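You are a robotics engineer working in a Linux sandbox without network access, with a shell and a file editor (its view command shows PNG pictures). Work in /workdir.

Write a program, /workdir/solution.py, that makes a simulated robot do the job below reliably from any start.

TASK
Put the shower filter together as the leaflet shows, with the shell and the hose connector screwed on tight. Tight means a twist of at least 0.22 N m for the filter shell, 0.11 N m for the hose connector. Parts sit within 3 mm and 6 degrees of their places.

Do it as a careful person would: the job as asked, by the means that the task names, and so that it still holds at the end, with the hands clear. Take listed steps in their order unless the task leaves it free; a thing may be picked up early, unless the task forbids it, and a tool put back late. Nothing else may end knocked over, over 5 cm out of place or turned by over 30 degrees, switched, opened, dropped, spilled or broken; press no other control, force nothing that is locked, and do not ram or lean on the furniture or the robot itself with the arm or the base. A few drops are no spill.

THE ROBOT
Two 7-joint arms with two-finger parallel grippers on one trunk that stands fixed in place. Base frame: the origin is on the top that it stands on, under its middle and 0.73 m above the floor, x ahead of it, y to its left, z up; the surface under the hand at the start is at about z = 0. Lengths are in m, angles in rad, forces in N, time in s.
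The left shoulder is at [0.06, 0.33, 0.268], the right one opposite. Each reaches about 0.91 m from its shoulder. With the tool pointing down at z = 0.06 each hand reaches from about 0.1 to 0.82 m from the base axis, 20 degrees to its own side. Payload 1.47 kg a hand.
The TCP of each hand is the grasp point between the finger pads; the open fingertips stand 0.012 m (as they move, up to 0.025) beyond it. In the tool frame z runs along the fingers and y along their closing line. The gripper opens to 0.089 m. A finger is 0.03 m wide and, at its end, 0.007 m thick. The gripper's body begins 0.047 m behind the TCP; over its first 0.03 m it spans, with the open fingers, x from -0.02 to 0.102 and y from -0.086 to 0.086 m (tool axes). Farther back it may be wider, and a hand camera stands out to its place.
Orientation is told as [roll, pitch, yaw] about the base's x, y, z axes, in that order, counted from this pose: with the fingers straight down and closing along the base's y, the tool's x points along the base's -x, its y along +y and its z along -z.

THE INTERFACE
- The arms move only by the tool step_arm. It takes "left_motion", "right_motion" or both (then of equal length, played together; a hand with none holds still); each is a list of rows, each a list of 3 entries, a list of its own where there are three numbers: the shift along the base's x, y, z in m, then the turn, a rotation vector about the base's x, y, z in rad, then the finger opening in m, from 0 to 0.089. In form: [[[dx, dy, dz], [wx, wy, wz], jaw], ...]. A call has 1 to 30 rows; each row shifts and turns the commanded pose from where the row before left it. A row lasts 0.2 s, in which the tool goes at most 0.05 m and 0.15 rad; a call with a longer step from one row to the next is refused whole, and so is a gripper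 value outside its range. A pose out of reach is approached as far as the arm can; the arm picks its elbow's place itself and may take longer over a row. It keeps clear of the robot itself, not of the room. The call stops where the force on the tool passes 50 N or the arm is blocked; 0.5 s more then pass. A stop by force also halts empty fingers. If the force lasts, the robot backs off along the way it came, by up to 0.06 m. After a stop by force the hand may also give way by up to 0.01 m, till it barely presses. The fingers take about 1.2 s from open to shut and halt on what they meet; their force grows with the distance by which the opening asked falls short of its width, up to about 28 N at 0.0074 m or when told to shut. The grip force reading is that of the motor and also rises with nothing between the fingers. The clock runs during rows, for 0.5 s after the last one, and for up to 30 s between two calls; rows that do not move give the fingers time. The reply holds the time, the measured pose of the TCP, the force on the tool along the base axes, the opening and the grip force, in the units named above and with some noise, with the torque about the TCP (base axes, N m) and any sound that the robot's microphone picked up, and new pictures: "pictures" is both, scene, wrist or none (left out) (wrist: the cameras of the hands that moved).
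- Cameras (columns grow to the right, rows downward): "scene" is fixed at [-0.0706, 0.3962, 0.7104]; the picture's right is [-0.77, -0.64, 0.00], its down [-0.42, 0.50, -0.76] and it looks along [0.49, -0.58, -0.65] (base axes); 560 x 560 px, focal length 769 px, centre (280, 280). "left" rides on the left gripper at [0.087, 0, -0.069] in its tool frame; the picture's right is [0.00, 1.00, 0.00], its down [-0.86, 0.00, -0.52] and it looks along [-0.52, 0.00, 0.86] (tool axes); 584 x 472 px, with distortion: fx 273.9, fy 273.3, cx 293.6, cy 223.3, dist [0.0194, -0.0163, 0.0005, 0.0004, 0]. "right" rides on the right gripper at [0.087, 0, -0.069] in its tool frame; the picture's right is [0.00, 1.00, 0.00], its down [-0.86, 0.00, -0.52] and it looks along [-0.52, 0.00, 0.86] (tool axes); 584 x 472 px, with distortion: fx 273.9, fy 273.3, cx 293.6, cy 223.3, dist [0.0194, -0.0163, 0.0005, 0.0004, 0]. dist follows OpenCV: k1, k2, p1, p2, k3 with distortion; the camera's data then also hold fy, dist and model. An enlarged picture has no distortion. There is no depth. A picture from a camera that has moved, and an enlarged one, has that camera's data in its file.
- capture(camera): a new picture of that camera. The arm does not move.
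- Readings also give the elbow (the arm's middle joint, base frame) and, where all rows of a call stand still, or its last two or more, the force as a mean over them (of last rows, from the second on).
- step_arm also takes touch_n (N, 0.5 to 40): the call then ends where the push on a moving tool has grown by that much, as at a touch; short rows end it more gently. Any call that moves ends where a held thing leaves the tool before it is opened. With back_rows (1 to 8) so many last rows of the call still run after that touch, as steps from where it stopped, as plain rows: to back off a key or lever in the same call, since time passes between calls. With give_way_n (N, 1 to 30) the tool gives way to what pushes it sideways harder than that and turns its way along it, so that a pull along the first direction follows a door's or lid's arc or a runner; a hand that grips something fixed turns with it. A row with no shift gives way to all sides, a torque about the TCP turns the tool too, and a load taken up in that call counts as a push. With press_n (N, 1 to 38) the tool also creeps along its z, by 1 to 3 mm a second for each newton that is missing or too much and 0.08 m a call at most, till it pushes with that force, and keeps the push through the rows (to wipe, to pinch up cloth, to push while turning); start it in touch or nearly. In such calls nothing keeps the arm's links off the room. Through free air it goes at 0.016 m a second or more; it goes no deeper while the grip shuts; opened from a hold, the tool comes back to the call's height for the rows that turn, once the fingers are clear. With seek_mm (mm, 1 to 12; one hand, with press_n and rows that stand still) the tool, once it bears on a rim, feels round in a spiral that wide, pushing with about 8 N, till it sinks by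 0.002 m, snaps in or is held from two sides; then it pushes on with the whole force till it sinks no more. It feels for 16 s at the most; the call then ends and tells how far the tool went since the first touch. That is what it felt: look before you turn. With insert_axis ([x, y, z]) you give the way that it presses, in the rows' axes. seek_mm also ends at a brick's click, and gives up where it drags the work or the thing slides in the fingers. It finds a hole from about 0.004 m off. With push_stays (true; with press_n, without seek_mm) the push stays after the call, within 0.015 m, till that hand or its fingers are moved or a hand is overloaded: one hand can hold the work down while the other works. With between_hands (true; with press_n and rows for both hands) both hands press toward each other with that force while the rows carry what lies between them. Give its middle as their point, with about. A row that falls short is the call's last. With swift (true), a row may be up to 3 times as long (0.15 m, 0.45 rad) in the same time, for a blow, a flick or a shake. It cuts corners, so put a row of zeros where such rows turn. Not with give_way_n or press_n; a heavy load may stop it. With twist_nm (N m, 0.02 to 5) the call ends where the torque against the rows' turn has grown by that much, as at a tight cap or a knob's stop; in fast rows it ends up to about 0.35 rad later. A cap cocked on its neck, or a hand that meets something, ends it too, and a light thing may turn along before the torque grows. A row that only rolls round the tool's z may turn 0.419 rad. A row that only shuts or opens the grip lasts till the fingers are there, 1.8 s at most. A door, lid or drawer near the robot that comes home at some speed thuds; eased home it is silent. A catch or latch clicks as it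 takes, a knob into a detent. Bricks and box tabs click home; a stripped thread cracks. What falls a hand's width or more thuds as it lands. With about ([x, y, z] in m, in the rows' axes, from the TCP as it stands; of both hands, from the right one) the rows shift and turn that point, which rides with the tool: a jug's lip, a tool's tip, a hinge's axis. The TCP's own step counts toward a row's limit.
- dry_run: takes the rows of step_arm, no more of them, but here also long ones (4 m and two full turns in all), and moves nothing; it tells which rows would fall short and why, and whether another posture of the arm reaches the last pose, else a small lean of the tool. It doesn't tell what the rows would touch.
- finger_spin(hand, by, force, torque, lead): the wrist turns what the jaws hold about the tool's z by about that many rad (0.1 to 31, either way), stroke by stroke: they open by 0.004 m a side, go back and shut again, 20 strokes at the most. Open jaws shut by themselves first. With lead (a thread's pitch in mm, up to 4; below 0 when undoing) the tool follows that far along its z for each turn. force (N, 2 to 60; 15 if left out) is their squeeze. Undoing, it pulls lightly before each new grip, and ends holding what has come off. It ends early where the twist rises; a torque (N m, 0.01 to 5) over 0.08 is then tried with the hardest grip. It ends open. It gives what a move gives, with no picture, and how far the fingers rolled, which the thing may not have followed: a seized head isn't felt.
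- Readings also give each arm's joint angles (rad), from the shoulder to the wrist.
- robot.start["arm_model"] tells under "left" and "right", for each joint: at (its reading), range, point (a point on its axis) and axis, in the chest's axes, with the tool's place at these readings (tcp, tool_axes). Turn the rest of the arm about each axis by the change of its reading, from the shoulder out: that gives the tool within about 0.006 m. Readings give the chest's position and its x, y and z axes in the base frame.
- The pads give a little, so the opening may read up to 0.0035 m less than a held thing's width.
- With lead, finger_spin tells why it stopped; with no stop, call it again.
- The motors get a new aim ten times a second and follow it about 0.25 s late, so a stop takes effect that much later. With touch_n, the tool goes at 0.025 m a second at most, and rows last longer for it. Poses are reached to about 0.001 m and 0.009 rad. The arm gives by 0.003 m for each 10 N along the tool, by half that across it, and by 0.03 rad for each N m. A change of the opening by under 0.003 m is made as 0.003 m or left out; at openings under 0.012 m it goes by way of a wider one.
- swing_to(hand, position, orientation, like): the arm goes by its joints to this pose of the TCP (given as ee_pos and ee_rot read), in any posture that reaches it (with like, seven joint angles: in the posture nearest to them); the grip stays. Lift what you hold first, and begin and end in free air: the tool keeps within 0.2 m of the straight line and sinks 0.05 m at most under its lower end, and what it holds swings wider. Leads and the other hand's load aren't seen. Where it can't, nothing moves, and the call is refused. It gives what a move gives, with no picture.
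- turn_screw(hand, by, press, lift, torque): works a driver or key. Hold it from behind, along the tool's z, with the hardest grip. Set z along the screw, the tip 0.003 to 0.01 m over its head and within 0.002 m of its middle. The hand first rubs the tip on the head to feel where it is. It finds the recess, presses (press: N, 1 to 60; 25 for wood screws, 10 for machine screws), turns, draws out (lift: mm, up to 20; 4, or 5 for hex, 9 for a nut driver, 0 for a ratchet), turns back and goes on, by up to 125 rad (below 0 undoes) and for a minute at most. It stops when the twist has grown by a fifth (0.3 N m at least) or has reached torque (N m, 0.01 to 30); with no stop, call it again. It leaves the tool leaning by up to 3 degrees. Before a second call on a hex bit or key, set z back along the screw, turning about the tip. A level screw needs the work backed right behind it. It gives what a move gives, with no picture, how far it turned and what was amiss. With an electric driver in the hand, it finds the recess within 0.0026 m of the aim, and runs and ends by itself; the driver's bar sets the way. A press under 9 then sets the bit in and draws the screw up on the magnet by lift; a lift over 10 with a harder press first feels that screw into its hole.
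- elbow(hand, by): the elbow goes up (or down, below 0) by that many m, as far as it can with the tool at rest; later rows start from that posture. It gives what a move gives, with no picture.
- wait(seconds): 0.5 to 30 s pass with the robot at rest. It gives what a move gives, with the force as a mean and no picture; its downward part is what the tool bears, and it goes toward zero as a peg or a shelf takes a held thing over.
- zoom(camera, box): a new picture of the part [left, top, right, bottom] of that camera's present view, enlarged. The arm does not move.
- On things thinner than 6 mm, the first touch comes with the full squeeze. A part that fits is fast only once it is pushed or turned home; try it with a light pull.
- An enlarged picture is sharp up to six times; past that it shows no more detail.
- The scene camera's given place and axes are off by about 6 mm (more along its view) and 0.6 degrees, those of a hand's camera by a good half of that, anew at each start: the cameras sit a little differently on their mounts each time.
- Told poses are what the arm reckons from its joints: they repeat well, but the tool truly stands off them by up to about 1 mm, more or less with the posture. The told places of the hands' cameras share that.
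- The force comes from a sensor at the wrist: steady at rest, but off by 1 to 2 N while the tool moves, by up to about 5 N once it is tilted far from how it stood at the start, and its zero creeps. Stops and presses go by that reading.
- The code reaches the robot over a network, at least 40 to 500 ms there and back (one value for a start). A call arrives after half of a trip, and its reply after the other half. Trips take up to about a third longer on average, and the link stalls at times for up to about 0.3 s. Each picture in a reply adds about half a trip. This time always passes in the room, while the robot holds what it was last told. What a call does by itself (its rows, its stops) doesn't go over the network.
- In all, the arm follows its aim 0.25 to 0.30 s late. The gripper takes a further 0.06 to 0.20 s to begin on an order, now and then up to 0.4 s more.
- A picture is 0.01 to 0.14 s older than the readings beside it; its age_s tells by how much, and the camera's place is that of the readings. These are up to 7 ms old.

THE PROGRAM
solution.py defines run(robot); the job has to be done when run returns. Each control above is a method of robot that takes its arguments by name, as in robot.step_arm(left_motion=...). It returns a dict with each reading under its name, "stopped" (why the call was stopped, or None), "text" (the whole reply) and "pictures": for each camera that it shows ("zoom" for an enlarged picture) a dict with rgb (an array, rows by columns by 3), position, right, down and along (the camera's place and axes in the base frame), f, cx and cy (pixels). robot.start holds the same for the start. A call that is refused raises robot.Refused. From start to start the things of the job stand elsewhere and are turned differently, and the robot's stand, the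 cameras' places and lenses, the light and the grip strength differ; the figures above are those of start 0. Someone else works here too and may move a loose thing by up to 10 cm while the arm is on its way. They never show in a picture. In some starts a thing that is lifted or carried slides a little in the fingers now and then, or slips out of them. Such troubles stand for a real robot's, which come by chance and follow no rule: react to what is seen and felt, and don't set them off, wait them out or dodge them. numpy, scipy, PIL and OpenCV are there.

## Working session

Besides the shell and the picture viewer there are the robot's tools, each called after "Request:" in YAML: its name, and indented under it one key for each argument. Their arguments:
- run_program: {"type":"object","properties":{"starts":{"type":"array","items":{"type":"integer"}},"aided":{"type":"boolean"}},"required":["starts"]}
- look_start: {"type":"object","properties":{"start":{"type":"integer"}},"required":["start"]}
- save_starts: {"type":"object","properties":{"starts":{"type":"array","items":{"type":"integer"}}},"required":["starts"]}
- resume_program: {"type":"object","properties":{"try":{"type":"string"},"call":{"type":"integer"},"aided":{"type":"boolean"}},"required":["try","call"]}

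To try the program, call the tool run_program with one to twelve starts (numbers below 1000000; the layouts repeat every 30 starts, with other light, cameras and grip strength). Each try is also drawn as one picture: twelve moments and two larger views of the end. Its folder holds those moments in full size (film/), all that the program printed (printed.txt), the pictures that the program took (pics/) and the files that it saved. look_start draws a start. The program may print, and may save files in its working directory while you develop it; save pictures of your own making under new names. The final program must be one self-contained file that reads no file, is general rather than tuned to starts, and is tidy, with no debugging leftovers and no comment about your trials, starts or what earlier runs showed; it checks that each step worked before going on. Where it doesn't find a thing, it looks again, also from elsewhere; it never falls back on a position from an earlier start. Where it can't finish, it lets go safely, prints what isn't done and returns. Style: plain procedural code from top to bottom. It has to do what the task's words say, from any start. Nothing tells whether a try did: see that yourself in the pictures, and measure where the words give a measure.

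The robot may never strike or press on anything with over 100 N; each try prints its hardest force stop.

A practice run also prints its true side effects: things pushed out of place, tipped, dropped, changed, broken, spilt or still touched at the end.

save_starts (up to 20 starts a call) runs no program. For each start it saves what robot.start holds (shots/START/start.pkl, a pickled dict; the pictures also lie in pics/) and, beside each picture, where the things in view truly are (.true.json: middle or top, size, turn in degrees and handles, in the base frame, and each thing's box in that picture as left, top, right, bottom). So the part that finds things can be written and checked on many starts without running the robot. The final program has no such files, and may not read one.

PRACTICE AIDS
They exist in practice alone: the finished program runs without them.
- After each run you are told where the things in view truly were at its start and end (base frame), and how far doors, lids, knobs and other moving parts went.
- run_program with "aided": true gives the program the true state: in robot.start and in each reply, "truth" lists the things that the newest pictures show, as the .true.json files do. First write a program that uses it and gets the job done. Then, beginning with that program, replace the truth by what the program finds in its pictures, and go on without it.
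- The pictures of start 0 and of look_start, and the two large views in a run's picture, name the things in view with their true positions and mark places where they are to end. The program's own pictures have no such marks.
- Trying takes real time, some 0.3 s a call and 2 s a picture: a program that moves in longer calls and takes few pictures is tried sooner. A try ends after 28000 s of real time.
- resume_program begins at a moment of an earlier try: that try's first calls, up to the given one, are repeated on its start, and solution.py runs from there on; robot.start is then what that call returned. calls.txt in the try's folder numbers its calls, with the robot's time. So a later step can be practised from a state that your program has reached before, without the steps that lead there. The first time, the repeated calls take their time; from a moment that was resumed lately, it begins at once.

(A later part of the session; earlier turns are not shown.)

```bash
cd /workdir && cat src/a_head.py src/c_arm.py src/d_move.py
```

```text
"""Assemble the shower filter: cup, strainer, cartridge, sealing ring, shell, hose connector.

The parts are found by fitting their outlines to the pictures of the hands' cameras, and are stacked on the cup in
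the leaflet's order. For the shell and the connector the left hand holds the cup while the right one tightens by the
measured twist. A step that fails raises Setback; the robot then lets go, looks over the table and goes on from there.
"""
import contextlib
import itertools
from types import SimpleNamespace

import cv2
import numpy as np
from scipy import ndimage
from scipy.spatial.distance import cdist
from scipy.spatial.transform import Rotation

UP = np.array([0.0, 0.0, 1.0])
SIDE = {"left": 1, "right": -1}
OTHER = {"left": "right", "right": "left"}

# The robot: tool axes, hand camera, the boxes round its mast, the widest opening and the arm's give (m/N).
TOOL_DOWN = np.diag([-1.0, 1.0, -1.0])
CAMERA_PLACE = np.array([0.087, 0, -0.069, 0])
CAMERA_TILT = np.array([[0.856, 0, 0.517, 0], [0, 1, 0, 0], [-0.517, 0, 0.856, 0], [0, 0, 0, 1]])
MAST = np.array([[[-0.12, -0.03, 0.08], [0.077, 0.03, 0.11]], [[-0.057, -0.057, 0], [0.057, 0.057, 0.09]],
                 [[-0.15, -0.03, 0], [0.025, 0.03, 1.2]]])
OPEN = 0.089
GIVE = 0.00038

# Where the hands look over the table from (x, y to their own side, z, bearing), and the sizes of the furniture.
STATIONS = [(0.41, 0.2, 0.42, 0.0), (0.34, 0.17, 0.36, 0.5), (0.56, 0.42, 0.36, 0.0), (0.33, 0.22, 0.4, -2.6)]
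BOARD_HALF = np.array([0.14, 0.25])
BOARD_TOP = 0.01
RAILS = np.array([-0.055, -0.125, 0.0]), np.array([0.04, 0.022, 0.017])
LEAFLET = np.array([0.193, 0.42, 0.265])

# Every part is a body of revolution. Its half section is a list of corners in mm:
# (radius, height, whether the corner shows as an edge, colour of the face up to the next corner).
# A pose is (middle of the foot, unit axis).
SECTIONS = {
    "cup": [(0, 0, 0, ""), (21.5, 0, 0, ""), (21.5, 13, 1, "white"), (29.8, 20.2, 1, "white"),
            (29.8, 25.6, 1, "blue"), (29.8, 37.4, 1, "white"), (29.8, 39.8, 1, "white"), (26.2, 39.8, 0, "white"),
            (26.2, 55.8, 1, "white"), (23.4, 55.8, 1, "white"), (23.4, 24, 0, "white"), (0, 24, 0, "")],
    "strainer": [(0, 0, 0, "blue"), (22.85, 0.4, 1, "blue"), (22.85, 7.4, 1, "blue"), (21, 8.2, 1, "white"),
                 (11.5, 8.3, 1, "blue"), (5.9, 8.3, 0, "blue"), (6, 48.8, 1, "blue"), (0, 50, 0, "")],
    "cartridge": [(6.6, 0.4, 1, "green"), (22.3, 0.4, 1, "green"), (22.3, 5.6, 1, "cream"), (22.3, 52.3, 1, "green"),
                  (22.3, 57.2, 1, "green"), (6.6, 57.2, 1, "")],
    "ring": [(26.6, 0.3, 1, "red"), (29.8, 0.3, 1, "red"), (29.8, 5.8, 1, "red"), (26.6, 5.8, 1, "red")],
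    "shell": [(0, 52, 0, "white"), (26.5, 45, 0, "white"), (26.5, 0, 1, "white"), (29.8, 0, 1, "white"),
              (29.8, 47.5, 1, "white"), (10.1, 59.3, 1, ""), (10.1, 68.8, 1, ""), (0, 68.8, 0, "")],
    "connector": [(0, 14, 0, ""), (10.8, 14, 0, "steel"), (10.8, 0, 1, "steel"), (14.7, 0, 1, "steel"),
                  (14.7, 14.5, 1, "steel"), (10, 21.2, 1, ""), (8.6, 21.2, 0, "steel"), (8.6, 34, 1, "steel"),
                  (5, 35, 1, "steel"), (0, 35, 0, "")],
}
ORDER = ["strainer", "cartridge", "ring", "shell", "connector"]
SYMMETRIC = ["cartridge", "ring"]
STAGES = ["cup"] + [f"cup with {name}" for name in ORDER]

# Heights of a part's foot over the cup's: when it is home, when it has found its way in, and to which it is lowered.
SEAT = {"cup": 0.0, "strainer": 0.024, "cartridge": 0.032, "ring": 0.04, "shell": 0.046, "connector": 0.1025}
ENTERED = {"strainer": 0.052, "cartridge": 0.052, "ring": 0.1, "shell": 0.06, "connector": 0.112}
LOWERED = {"strainer": 0.02, "cartridge": 0.028, "ring": 0.0905, "shell": 0.051, "connector": 0.103}

# The twist that is asked and the one that is aimed at (N m), the wrist's stiffness (N m/rad) and its strokes.
TIGHT = {"shell": 0.22, "connector": 0.11}
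TWIST = {"shell": 0.38, "connector": 0.22}
STIFFNESS = 7.0
LONG_STROKE, SHORT_STROKE = 4.2, 0.4

# The ways from which the left hand holds the cup, where the cup may stand for that, and the lane kept free for it.
HOLD_BEARINGS = [-1.7, -1.57, -1.85, -1.35]
SITE = np.array([[0.2, -0.2], [0.33, 0.06]])
WORKPLACE = np.array([0.3, 0.0, 0.0])
HOLD_LANE = np.array([[-0.11, 0.0], [0.11, 0.25]])
HOVER = 0.07
MOST_SETBACKS = 16

# Height, radius, main colour and its height, and the grasp: width, height, depth behind the fingertips.
SIZES = {
    "cup": (0.056, 0.03, "white", 0.036, 0.059, 0.034, 0.011),
    "strainer": (0.05, 0.023, "blue", 0.015, 0.012, 0.042, 0.008),
    "cartridge": (0.058, 0.0225, "green", 0.05, 0.044, 0.042, 0.011),
    "ring": (0.006, 0.03, "red", 0.003, 0.035, 0.0026, 0.0),
    "shell": (0.069, 0.03, "white", 0.036, 0.059, 0.036, 0.012),
    "connector": (0.035, 0.015, "steel", 0.017, 0.03, 0.01, 0.007),
    "cup with strainer": (0.074, 0.03, "white", 0.036, 0.059, 0.034, 0.011),
    "cup with cartridge": (0.09, 0.03, "green", 0.087, 0.059, 0.036, 0.008),
    "cup with ring": (0.09, 0.03, "green", 0.087, 0.059, 0.036, 0.008),
    "cup with shell": (0.115, 0.03, "white", 0.075, 0.059, 0.08, 0.012),
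    "cup with connector": (0.1375, 0.03, "white", 0.075, 0.059, 0.089, 0.009),
}
HEIGHT, RADIUS, MAIN_COLOUR, COLOUR_HEIGHT, WIDTH, GRASP_HEIGHT, GRASP_DEPTH = (
    dict(zip(SIZES, column)) for column in zip(*SIZES.values()))

# Doubts about a pose: sideways, up (for a camera, along its view) and in its turn.
FREE, RESTING, LEVEL, MOUNT = (0.004, 0.003, 0.15), (0.004, 0.0005, 0.15), (0.004, 1e-6, 1e-6), (0.003, 0.006, 0.006)

# Ratings from which a part counts as seen and as plainly seen, and the store of the parts' distance fields.
SEEN, CLEAR = 0.25, 0.42
FIELDS = {}

# Each colour is a stretch in the plane (log red/green, log blue/green): its two ends and its width.
BOARD_COLOUR = np.array([-0.36, -0.01])
COLOURS = {
    "blue": ((-0.22, 0.2), (-0.74, 0.55), 0.08), "teal": ((-0.28, -0.03), (-0.5, 0.0), 0.06),
    "green": ((-0.29, -0.22), (-0.63, -0.39), 0.07), "white": ((-0.03, -0.01), (0.03, -0.07), 0.055),
    "wood": ((0.12, -0.23), (0.4, -0.52), 0.055), "yellow": ((0.04, -0.52), (0.22, -1.2), 0.06),
    "red": ((0.5, -0.12), (1.3, -0.27), 0.12), "cream": ((-0.04, -0.12), (0.15, -0.3), 0.07),
    "steel": ((-0.08, -0.03), (0.03, -0.07), 0.07),
}


class Setback(Exception):
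    """A step did not work and has to be tried anew."""


# ---------------------------------------------------------------- geometry

def unit(v):
    return np.asarray(v, float) / (np.linalg.norm(v, axis=-1, keepdims=True) + 1e-12)


def turn(vector):
    return cv2.Rodrigues(np.array(vector, float))[0]


def turn_vector(rot):
    return Rotation.from_matrix(rot).as_rotvec()


def frame(z, x):
    """Axes (as columns) with this z and an x as near as can be to the given one."""
    z = unit(z)
    x = np.asarray(x, float) + [1e-7, 2e-7, 0]
    x = unit(x - z * (x @ z))
    return np.stack([x, np.cross(z, x), z], 1)


def direction(bearing, tilt=np.pi / 2):
    return np.array([np.cos(bearing) * np.sin(tilt), np.sin(bearing) * np.sin(tilt), np.cos(tilt)])


def angle(a, b):
    return float(np.arccos(np.clip(np.dot(a, b), -1, 1)))


def best_of(entries):
    """The entry whose first item is the greatest."""
    return max(entries, key=lambda entry: entry[0])


def shifted(pose, by):
    return pose[0] + by, pose[1]


def middle(name, pose):
    return pose[0] + pose[1] * HEIGHT[name] / 2


def sections(name):
    """The half sections (corners in m, edge flags, colours) of a part or of the cup with the parts fitted so far."""
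    seats = {name: 0} if name in SECTIONS else {part: SEAT[part] for part in ["cup"] + ORDER[:STAGES.index(name)]}
    columns = [(seat, *zip(*SECTIONS[part])) for part, seat in seats.items()]
    return [(np.column_stack([r, z]) / 1000 + [0, seat], np.array(edges, bool), tints)
            for seat, r, z, edges, tints in columns]


def part_distance(name, pose, points):
    """Signed distance of points from a part's surface."""
    if name not in FIELDS:
        solid = np.zeros((1400, 800), np.uint8)
        for (corners, _, _), side in itertools.product(sections(name), (1, -1)):
            cv2.fillPoly(solid, [np.round(corners * [side, 1] * 8000 + [400, 120]).astype(np.int32)], 1)
        FIELDS[name] = (ndimage.distance_transform_edt(1 - solid) - ndimage.distance_transform_edt(solid)) / 8000
    offset = points - pose[0]
    z = offset @ pose[1]
    r = np.sqrt(np.maximum(np.einsum("...i,...i", offset, offset) - z * z, 0))
    zc, rc = np.clip(z, -0.014, 0.159), np.minimum(r, 0.049)
    near = FIELDS[name][(zc * 8000 + 120.5).astype(int), (rc * 8000 + 400.5).astype(int)]
    far = np.hypot(np.maximum(r - RADIUS[name], 0), z - np.clip(z, 0, HEIGHT[name]))
    return np.where(far > 0.01, np.maximum(near, far), near)


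def circles(corners, spacing):
    """Points about `spacing` apart on circles (radius, height), their tangents and their circle's index."""
    counts = np.maximum(4, (2 * np.pi * corners[:, 0] / spacing).astype(int))
    index = np.repeat(np.arange(len(corners)), counts)
    phi = np.concatenate([np.arange(n) * 2 * np.pi / n for n in counts])
    r, z = corners[index].T
    return np.stack([r * np.cos(phi), r * np.sin(phi), z], 1), np.stack([-np.sin(phi), np.cos(phi), 0 * z], 1), index


def surface(name, pose, spacing):
    """Points spread over a part's faces, with the colour and the outward normal of each."""
    rings, colours, slopes = [], [], []
    for corners, _, tints in sections(name):
        for a, b, tint in zip(corners, np.roll(corners, -1, 0), tints):
            n = max(1, round(np.linalg.norm(b - a) / spacing))
            rings += [a + (b - a) * (i + 0.5) / n for i in range(n)]
            colours += [tint] * n
            slopes += [unit(b - a)] * n
    points, tangents, index = circles(np.array(rings), spacing)
    dr, dz = np.array(slopes)[index].T[..., None]
    axes = frame(pose[1], [1, 0, 0])
    return pose[0] + points @ axes.T, np.array(colours)[index], (np.cross(tangents, UP) * dz - UP * dr) @ axes.T


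def outline(name, pose, eye, spacing):
    """Points and tangents of a part's edges and of its silhouette as seen from `eye`."""
    axes = frame(pose[1], eye - pose[0])
    ex, _, ez = (eye - pose[0]) @ axes
    lines = []
    for corners, edges, _ in sections(name):
        lines.append(circles(corners[edges], spacing)[:2])
        for a, b in zip(corners, np.roll(corners, -1, 0)):
            dr, dz = b - a
            cos = (dz * a[0] + dr * (ez - a[1])) / (dz * ex + 1e-12)
            if dz > 0.002 and abs(cos) < 1 and a[0] > 0:
                n = max(1, round(np.hypot(dr, dz) / spacing))
                r, z = (a + np.outer((np.arange(n) + 0.5) / n, b - a)).T
                for sin in np.sqrt(1 - cos * cos) * np.array([1, -1]):
                    lines.append((np.stack([r * cos, r * sin, z], 1), np.tile(unit([dr * cos, dr * sin, dz]), (n, 1))))
    points, tangents = (np.concatenate(column) for column in zip(*lines))
    return pose[0] + points @ axes.T, tangents @ axes.T


def rest_height(name, axis):
    """How high a part's middle is over a level top that it rests on."""
    r, z = np.vstack([section[0] for section in sections(name)]).T
    return -((z - HEIGHT[name] / 2) * axis[2] - r * np.hypot(*axis[:2])).min()


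def lying_tilts(name):
    """The tilts at which a part can lie, one for each long side of its outline's hull; the longest comes first."""
    hull = cv2.convexHull(np.float32(np.vstack([section[0] for section in sections(name)])))[:, 0]
    sides = sorted(np.roll(hull, -1, 0) - hull, key=lambda side: -np.linalg.norm(side))
    return [float(np.arctan2(dz, dr)) for dr, dz in sides if dz > 0.018]


def fingertip(jaw):
    """How far the fingertips stand beyond the TCP at this opening."""
    return float(np.interp(jaw, [0, 0.02, 0.044, 0.054, 0.07, 0.089], [0.0248, 0.025, 0.0232, 0.0218, 0.0185, 0.012]))


# ---------------------------------------------------------------- arm model and clearance

def load_arm(start, hand):
    told = {key: np.array(value, float) for key, value in start["arm_model"][hand].items()}
    chest, axes = np.array(start["chest position"]), np.array(start["chest axes"])
    tool = told["tool_axes"] @ axes
    return SimpleNamespace(at=told["at"], low=told["range"][:, 0], high=told["range"][:, 1],
                           point=chest + told["point"] @ axes, axis=unit(told["axis"] @ axes),
                           tcp=chest + told["tcp"] @ axes, rot=frame(tool[2], tool[0]))


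def forward(arm, joints):
    """For rows of joint angles: TCP, tool axes, joint points and joint axes."""
    rot, shift = np.tile(np.eye(3), (len(joints), 1, 1)), np.zeros((len(joints), 3))
    points, axes = [], []
    for point, axis, by in zip(arm.point, arm.axis, (joints - arm.at).T[..., None, None]):
        points.append(rot @ point + shift)
        axes.append(rot @ axis)
        skew = np.array([[0, -axis[2], axis[1]], [axis[2], 0, -axis[0]], [-axis[1], axis[0], 0]])
        rot = rot @ (np.eye(3) + np.sin(by) * skew + (1 - np.cos(by)) * (skew @ skew))
        shift = points[-1] - rot @ point
    return rot @ arm.tcp + shift, rot @ arm.rot, np.stack(points, 1), np.stack(axes, 1)


def solve(arm, joints, tool, rounds, relax=0.0):
    """Move rows of joint angles to a tool pose; `relax` draws them away from their ends. Also gives the misses."""
    for i in range(rounds):
        position, rot, points, axes = forward(arm, joints)
        miss = np.hstack([tool[0] - position, turn_vector(tool[1] @ rot.swapaxes(1, 2))])[..., None]
        jacobian = np.concatenate([np.cross(axes, position[:, None] - points), axes], 2).swapaxes(1, 2)
        inverse = jacobian.swapaxes(1, 2) @ np.linalg.inv(jacobian @ jacobian.swapaxes(1, 2) + 2e-4 * np.eye(6))
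        away = np.clip(joints, arm.low + 0.5, arm.high - 0.5) - joints - joints * [0, 0, 0.1, 0, 0, 0, 0]
        free = (relax * (i < rounds - 4) * away)[..., None]
        change = (free + inverse @ (miss - jacobian @ free))[..., 0]
        joints = np.clip(joints + change / np.maximum(1, abs(change).max(1, keepdims=True) / 0.4), arm.low, arm.high)
    return joints, abs(miss).max((1, 2))


def between(a, b, share):
    """The tool pose that lies this share of the straight way from a to b."""
    return a[0] + (b[0] - a[0]) * share, turn(turn_vector(b[1] @ a[1].T) * share) @ a[1]


def beads(a, b):
    """A row of balls (x, y, z, radius) from ball a to ball b."""
    return np.linspace(a, b, 2 + int(np.linalg.norm(np.subtract(a, b)[:3]) / a[3] / 1.2))


def block(low, high, radius):
    """Balls that fill a box."""
    grid = [np.linspace(a + radius, b - radius, int((b - a) / radius / 1.8 + 0.8)) for a, b in zip(low, high)]
    return np.array(list(itertools.product(*grid, [radius])))


def hand_balls(jaw):
    """The fingers, their links, the body with its back box, and the camera, in the tool frame."""
    half, tip = jaw / 2, fingertip(jaw)
    knuckle = [0, 0.049 + 0.33 * jaw, -0.045 - 0.15 * jaw, 0.009]
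    side = np.vstack([block([-0.016, half, tip - 0.038], [0.016, half + 0.007, tip], 0.0035),
                      beads([0, half + 0.008, tip - 0.015, 0.007], [0, half + 0.008, tip - 0.035, 0.007]),
                      beads([-0.008, half + 0.011, tip - 0.041, 0.007], [0.008, half + 0.011, tip - 0.041, 0.007]),
                      beads([0, half + 0.014, tip - 0.044, 0.008], knuckle), beads(knuckle, [0, 0.045, -0.078, 0.009]),
                      beads([0, 0.034, -0.066, 0.023], [0, 0.02, -0.13, 0.036])])
    return np.vstack([side, side * [1, -1, 1, 1], block([-0.022, -0.048, -0.062], [0.022, 0.048, -0.046], 0.008),
                      beads([0, 0, -0.07, 0.024], [0, 0, -0.18, 0.043]),
                      block([-0.057, -0.018, -0.121], [-0.045, 0.018, -0.077], 0.006),
                      beads([0.08, 0, -0.087, 0.008], [0.038, 0, -0.122, 0.008]),
                      block([-0.014, -0.014, -0.024], [0.014, 0.014, 0], 0.006) @ CAMERA_TILT + CAMERA_PLACE])


def arm_balls(arm, joints, carried):
    """For rows of joint angles: balls round the links, and the `carried` balls of the tool frame, in the room."""
    position, rot, points, axes = forward(arm, joints)
    shoulder, elbow, wrist = points[:, 1], points[:, 3], points[:, 5]
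    forearm = wrist + axes[:, 4] * ((elbow - wrist) * axes[:, 4]).sum(1, keepdims=True)
    centres, radii = [], []
    for a, b, sizes in ((shoulder * [1, 1, 0.1], shoulder, [0.075, 0.065, 0.075, 0.11]),
                        (shoulder, points[:, 2], [0.1, 0.08, 0.075, 0.075]), (elbow, forearm, [0.095, 0.08]),
                        (forearm, wrist, [0.07, 0.06, 0.055, 0.05, 0.05, 0.06, 0.075]),
                        (position - rot[..., 2] * 0.25, position - rot[..., 2] * 0.21, [0.06, 0.05])):
        centres += list(np.linspace(a, b, len(sizes)))
        radii += sizes
    centres = np.concatenate([np.stack(centres, 1), position[:, None] + carried[:, :3] @ rot.swapaxes(1, 2)], 1)
    return centres, np.r_[radii, carried[:, 3]]


def box_distance(points, low, high):
    outside = np.maximum(low - points, points - high)
    return np.linalg.norm(np.maximum(outside, 0), axis=-1) + np.minimum(outside.max(-1), 0)


def board_margin(job, points):
    """How far inside the board's edge points lie."""
    return (BOARD_HALF - abs((points - job.board[0]) @ job.board[1])[..., :2]).min(-1)


def ground(job, points):
    return np.where(board_margin(job, points) > 0, BOARD_TOP, 0.0)


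def leaflet_distance(job, points):
    local = (points - job.leaflet[0]) @ job.leaflet[1]
    return np.maximum(box_distance(local, LEAFLET * [0, -0.5, 0], LEAFLET * [1, 0.5, 1]), local @ [-0.883, 0, 0.47])


def room_distance(job, points, skip=()):
    """Distance of points from everything but the arms, the ground and the things named in `skip`."""
    gap = np.minimum.reduce([box_distance(points, *box) for box in MAST] + [leaflet_distance(job, points) - 0.002])
    low = points[..., 2] < 0.22
    near, lows = points[low], [gap[low]]
    lows += [part_distance(name, pose, near) for name, pose in job.parts.items() if name not in skip]
    lows += [box_distance((near - at) @ axes, -half, half) for name, (at, axes, half) in job.boxes.items()
             if name not in skip]
    gap[low] = np.minimum.reduce(lows)
    return gap


def clearance(job, centres, radii, skip=()):
    """The least room that sets of balls have; the ground's height is known well, so it needs less of it."""
    floor = np.where(board_margin(job, centres) > -radii - 0.004, BOARD_TOP, 0.0)
    return np.minimum(room_distance(job, centres, skip) - radii, 2 * (centres[..., 2] - radii - floor)).min(-1)


def hand_clearance(job, tool, jaw, skip=()):
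    balls = hand_balls(jaw)
    return clearance(job, tool[0] + balls[:, :3] @ tool[1].T, balls[:, 3], skip)


def arm_clearance(job, hand, joints, carried, skip=()):
    """The least room of an arm at rows of joint angles, toward the room, its own base and the other arm."""
    centres, radii = arm_balls(job.arm[hand], joints, carried)
    other = OTHER[hand]
    fixed, sizes = arm_balls(job.arm[other], joints_of(job, other)[None], tool_balls(job, other))
    gaps = clearance(job, centres[:, 4:], radii[4:], skip)
    for i, balls in enumerate(centres):
        gaps[i] = min(gaps[i], (cdist(balls, fixed[0]) - radii[:, None] - sizes).min(),
                      (cdist(balls[15:], balls[:4]) - radii[15:, None] - radii[:4]).min() + 0.03)
    return gaps


def tool_balls(job, hand):
    """The hand at its present opening, with what it holds."""
    balls = hand_balls(reading(job, hand, "gripper_width"))
    if job.held[hand]:
        points = surface(*job.held[hand], 0.012)[0]
        balls = np.vstack([balls, np.column_stack([points, np.full(len(points), 0.003)])])
    return balls


def postures(job, hand, tools):
    """Joint angles for the first tool pose from which the arm can run through the others; the best come first."""
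    arm, now = job.arm[hand], joints_of(job, hand)
    out = tools[0][0] - arm.point[0]
    upright = np.array([np.arctan2(out[1], out[0]) * arm.axis[0, 2], 0, 0, 2.2, 0, 1, 0])
    seeds = upright + np.random.default_rng(0).uniform(-1, 1, (48, 7)) * [1.5, 1, 1.2, 0.4, 2.8, 0.5, 3]
    seeds[:3] = upright + np.outer([-2, 0, 2], np.eye(7)[6])
    first, miss = solve(arm, np.vstack([now, seeds]), tools[0], 45, 0.3)
    first = first[miss < 0.001]
    if not len(first):
        return first
    joints, merit = first, np.full(len(first), np.inf)
    for a, b in zip(tools[:1] + tools, tools):
        count = 1 + int(max(np.linalg.norm(b[0] - a[0]) / 0.06, np.linalg.norm(turn_vector(b[1] @ a[1].T)) / 0.25))
        for i in range(count):
            joints, miss = solve(arm, joints, between(a, b, (i + 1) / count), 5)
            play = np.minimum(joints - arm.low, arm.high - joints).min(1)
            room = arm_clearance(job, hand, joints, np.zeros((0, 4)))
            ease = 6 * np.minimum(play, 0.3) + 30 * np.minimum(room, 0.04) + 2 * np.minimum(abs(joints[:, 5]), 0.4)
            merit = np.minimum(merit, np.where((miss < 0.001) & (play > 0.08) & (room > 0.008) & (joints[:, 3] > 0.85),
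                                               ease, -np.inf))
    merit -= 0.4 * abs(first[:, 2]) + 0.1 * abs(first[:, 4]) + 0.05 * abs(first - now).sum(1)
    order = np.argsort(-merit)
    return first[order[np.isfinite(merit[order])]]


def detours(arm, ends, side, rng):
    """Ways between two postures: the direct one, then lifted and drawn-in ones, then ones that stray from these."""
    yield ends
    places, count = forward(arm, ends)[0], 3 + int(abs(ends[1] - ends[0]).max() / 1.2)
    heights = 0.0, 0.18, 0.24, 0.3, 0.38, 0.12
    for stray, height, inward in itertools.product((0, 0.3, 0.6, 0.9), heights, (0, 0.6, 1)):
        stops, line = np.linspace(*ends, count), np.linspace(*places, count)
        line[:, 2] = np.maximum(line[:, 2], height)
        line[1:-1, :2] += inward * ([0.34, side * 0.22] - line[1:-1, :2]) + stray * rng.uniform(-0.1, 0.1, 2)
        line[[0, -1], :2] += stray * rng.uniform(-0.05, 0.05, (2, 2)) * (rng.random() < 0.5)
        stops[1:-1] += stray * rng.uniform(-1, 1, 7)
        way = np.vstack([ends[0], solve(arm, stops, (line, forward(arm, stops)[1]), 12)[0], ends[1]])
        yield np.clip(way, np.minimum(arm.low + 0.08, ends.min(0)), np.maximum(arm.high - 0.08, ends.max(0)))


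def route(job, hand, goal):
    """Joint angles to pass through on a free way to `goal`, or None; each search in vain lowers the room asked for."""
    arm, balls = job.arm[hand], tool_balls(job, hand)
    ends = np.array([joints_of(job, hand), goal])
    places, room = forward(arm, ends)[0], max(0.02 - 0.0007 * job.dead_ends[hand], 0.006)
    need = np.minimum(arm_clearance(job, hand, ends, balls) - 0.002, room)
    for way in detours(arm, ends, SIDE[hand], np.random.default_rng(job.dead_ends[hand])):
        fine = np.vstack([np.linspace(a, b, 2 + int(abs(b - a).max() / 0.07)) for a, b in zip(way, way[1:])])
        wanted = np.minimum((need + 0.2 * cdist(forward(arm, fine)[0], places)).min(1), room)
        batches = [slice(i, None, 4) for i in range(min(4, len(fine)))]
        if all(np.all(arm_clearance(job, hand, fine[batch], balls) >= wanted[batch]) for batch in batches):
            job.dead_ends[hand] = 0
            return way
    job.dead_ends[hand] += 1
    return None


# ---------------------------------------------------------------- moving

def reading(job, hand, name):
    return job.reply[f"{hand}_{name}"]


def joints_of(job, hand):
    return np.array(reading(job, hand, "joint angles"))


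def tool_of(job, hand):
    rot = Rotation.from_euler("xyz", reading(job, hand, "ee_rot")).as_matrix() @ TOOL_DOWN
    return np.array(reading(job, hand, "ee_pos")), rot


def step(job, hand, shift=(0, 0, 0), spin=(0, 0, 0), rows=1, **options):
    """Shift and turn a hand in equal rows, keeping track of its commanded pose. Tells why it stopped, if it did."""
    row = [(np.array(shift) / rows).tolist(), (np.array(spin) / rows).tolist(), float(job.jaw[hand])]
    job.reply = job.robot.step_arm(**{f"{hand}_motion": [row] * rows}, **options)
    tool, force = tool_of(job, hand), np.array(reading(job, hand, "wrist_force"))
    job.aim[hand] = job.aim[hand][0] + shift, turn(spin) @ job.aim[hand][1]
    if "press_n" in options:
        job.aim[hand] = shifted(tool, -UP * GIVE * force[2])
    elif job.reply["stopped"] or np.linalg.norm(job.aim[hand][0] - tool[0]) > 0.0015 + GIVE * np.linalg.norm(force):
        job.aim[hand] = tool
    return job.reply["stopped"]


def move(job, hand, tool, pace=0.02, **options):
    """Go straight to a tool pose, `pace` metres a row."""
    shift, spin = tool[0] - job.aim[hand][0], turn_vector(tool[1] @ job.aim[hand][1].T)
    rows = 1 + int(max(np.linalg.norm(shift) / pace, np.linalg.norm(spin) / 0.14))
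    stopped = step(job, hand, shift, spin, min(rows, 30), **options)
    if stopped and "left the tool" in job.reply["text"] and not job.held[hand]:
        return move(job, hand, tool, pace, **options)
    return stopped


def grip(job, hand, jaw):
    job.jaw[hand] = jaw
    step(job, hand)
    return reading(job, hand, "gripper_width")


def swing(job, hand, joints, depth=0):
    """Go by the joints, in as many legs as it takes for each to be nearly straight. False if the robot refuses."""
    line = np.linspace(joints_of(job, hand), joints, 9)
    places, rots = forward(job.arm[hand], line)[:2]
    bow = abs(places - np.linspace(places[0], places[-1], 9)).max()
    if depth > 2 or (bow < 0.12 and places[:, 2].min() > places[[0, -1], 2].min() - 0.03):
        orientation = Rotation.from_matrix(rots[-1] @ TOOL_DOWN).as_euler("xyz")
        with contextlib.suppress(job.robot.Refused):
            job.reply = job.robot.swing_to(hand=hand, position=places[-1].tolist(), orientation=orientation.tolist(),
                                           like=joints.tolist())
            job.aim[hand] = tool_of(job, hand) if job.reply["stopped"] else (places[-1], rots[-1])
            if job.reply["stopped"]:
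                raise Setback(f"the {hand} arm was stopped on its way ({job.reply['stopped']})")
            return True
    return depth <= 2 and swing(job, hand, line[4], depth + 1) and swing(job, hand, joints, depth + 1)


def travel(job, hand, tools):
    """Bring a hand by a free way to the first tool pose, ready to run through the others. False if there is none."""
    for goal in postures(job, hand, tools)[:12:3]:
        way = route(job, hand, goal)
        if way is not None and all(swing(job, hand, b) for a, b in zip(way, way[1:]) if abs(b - a).max() > 0.01):
            return True
    return False


def tool_down(position, bearing):
    """The tool pointing down, its camera on the side given by `bearing`."""
    return np.array(position, float), frame(-UP, direction(bearing))


def park(job, hand):
    tool = tool_down([0.33, SIDE[hand] * 0.52, 0.33], SIDE[hand] * 0.6)
    if np.linalg.norm(tool_of(job, hand)[0] - tool[0]) > 0.02 and not travel(job, hand, [tool]):
        raise Setback(f"the {hand} arm has no free way to the side")


def look(job, hand, point, radius):
    """An enlarged picture of the surroundings of a point by a hand's camera."""
    tool = tool_of(job, hand)
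    x, y, z = ((point - tool[0]) @ tool[1] - CAMERA_PLACE[:3]) @ CAMERA_TILT[:3, :3].T
    at, half = np.array([293, 223]) + 274 * np.array([y, -x]) / max(z, 0.03), 274 * radius / max(z, 0.03)
    box = np.clip([at - [1.2 * half, half], at + [1.2 * half, half]], 0, [584, 472]).astype(int)
    if min(box[1] - box[0]) < 30:
        raise Setback(f"the {hand} camera does not have its work in view")
    return zoom(job, hand, box.ravel().tolist())


def zoom(job, hand, box):
    picture = job.robot.zoom(camera=hand, box=box)["pictures"]["zoom"]
    return make_view(picture, tool_of(job, hand), reading(job, hand, "gripper_width"), job.mount[hand], job.cast[hand])
```

```bash
cd /workdir && ls runs/059_start235 runs/059_start235/film && cat runs/059_start235/printed.txt | cut -c1-200 | head -40; ls runs/059_start235/pics | tail -8
```

```text
runs/059_start235:
calls.txt
film
film.png
pics
printed.txt
solution.py

runs/059_start235/film:
00_0s.png
01_62s.png
02_84s.png
03_123s.png
04_213s.png
05_266s.png
06_373s.png
07_471s.png
08_687s.png
09_1016s.png
10_1133s.png
11_1328s.png
Trying again: the fingers did not close on the cartridge.
The shell is tightened with 0.54 N m.
Trying again: the right arm was stopped on its way (stopped (right hand): the held thing left the tool; the commanded pose is now the measured one).
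Trying again: the right hand finds no free way to its work.
Trying again: the left hand finds no free way to its work.
Trying again: the right hand finds no free way to its work.
Trying again: the right hand finds no free way to its work.
Trying again: the left hand finds no free way to its work.
Trying again: the right hand finds no free way to its work.
Trying again: the right hand finds no free way to its work.
Trying again: the left hand finds no free way to its work.
Trying again: the right hand finds no free way to its work.
Trying again: the right hand finds no free way to its work.
Trying again: the left hand finds no free way to its work.
Trying again: the right hand finds no free way to its work.
Trying again: the right hand finds no free way to its work.
Trying again: the left hand finds no free way to its work.
Not fitted: connector
578_zoom.json
578_zoom.png
580_zoom.json
580_zoom.png
582_zoom.json
582_zoom.png
584_zoom.json
584_zoom.png
```

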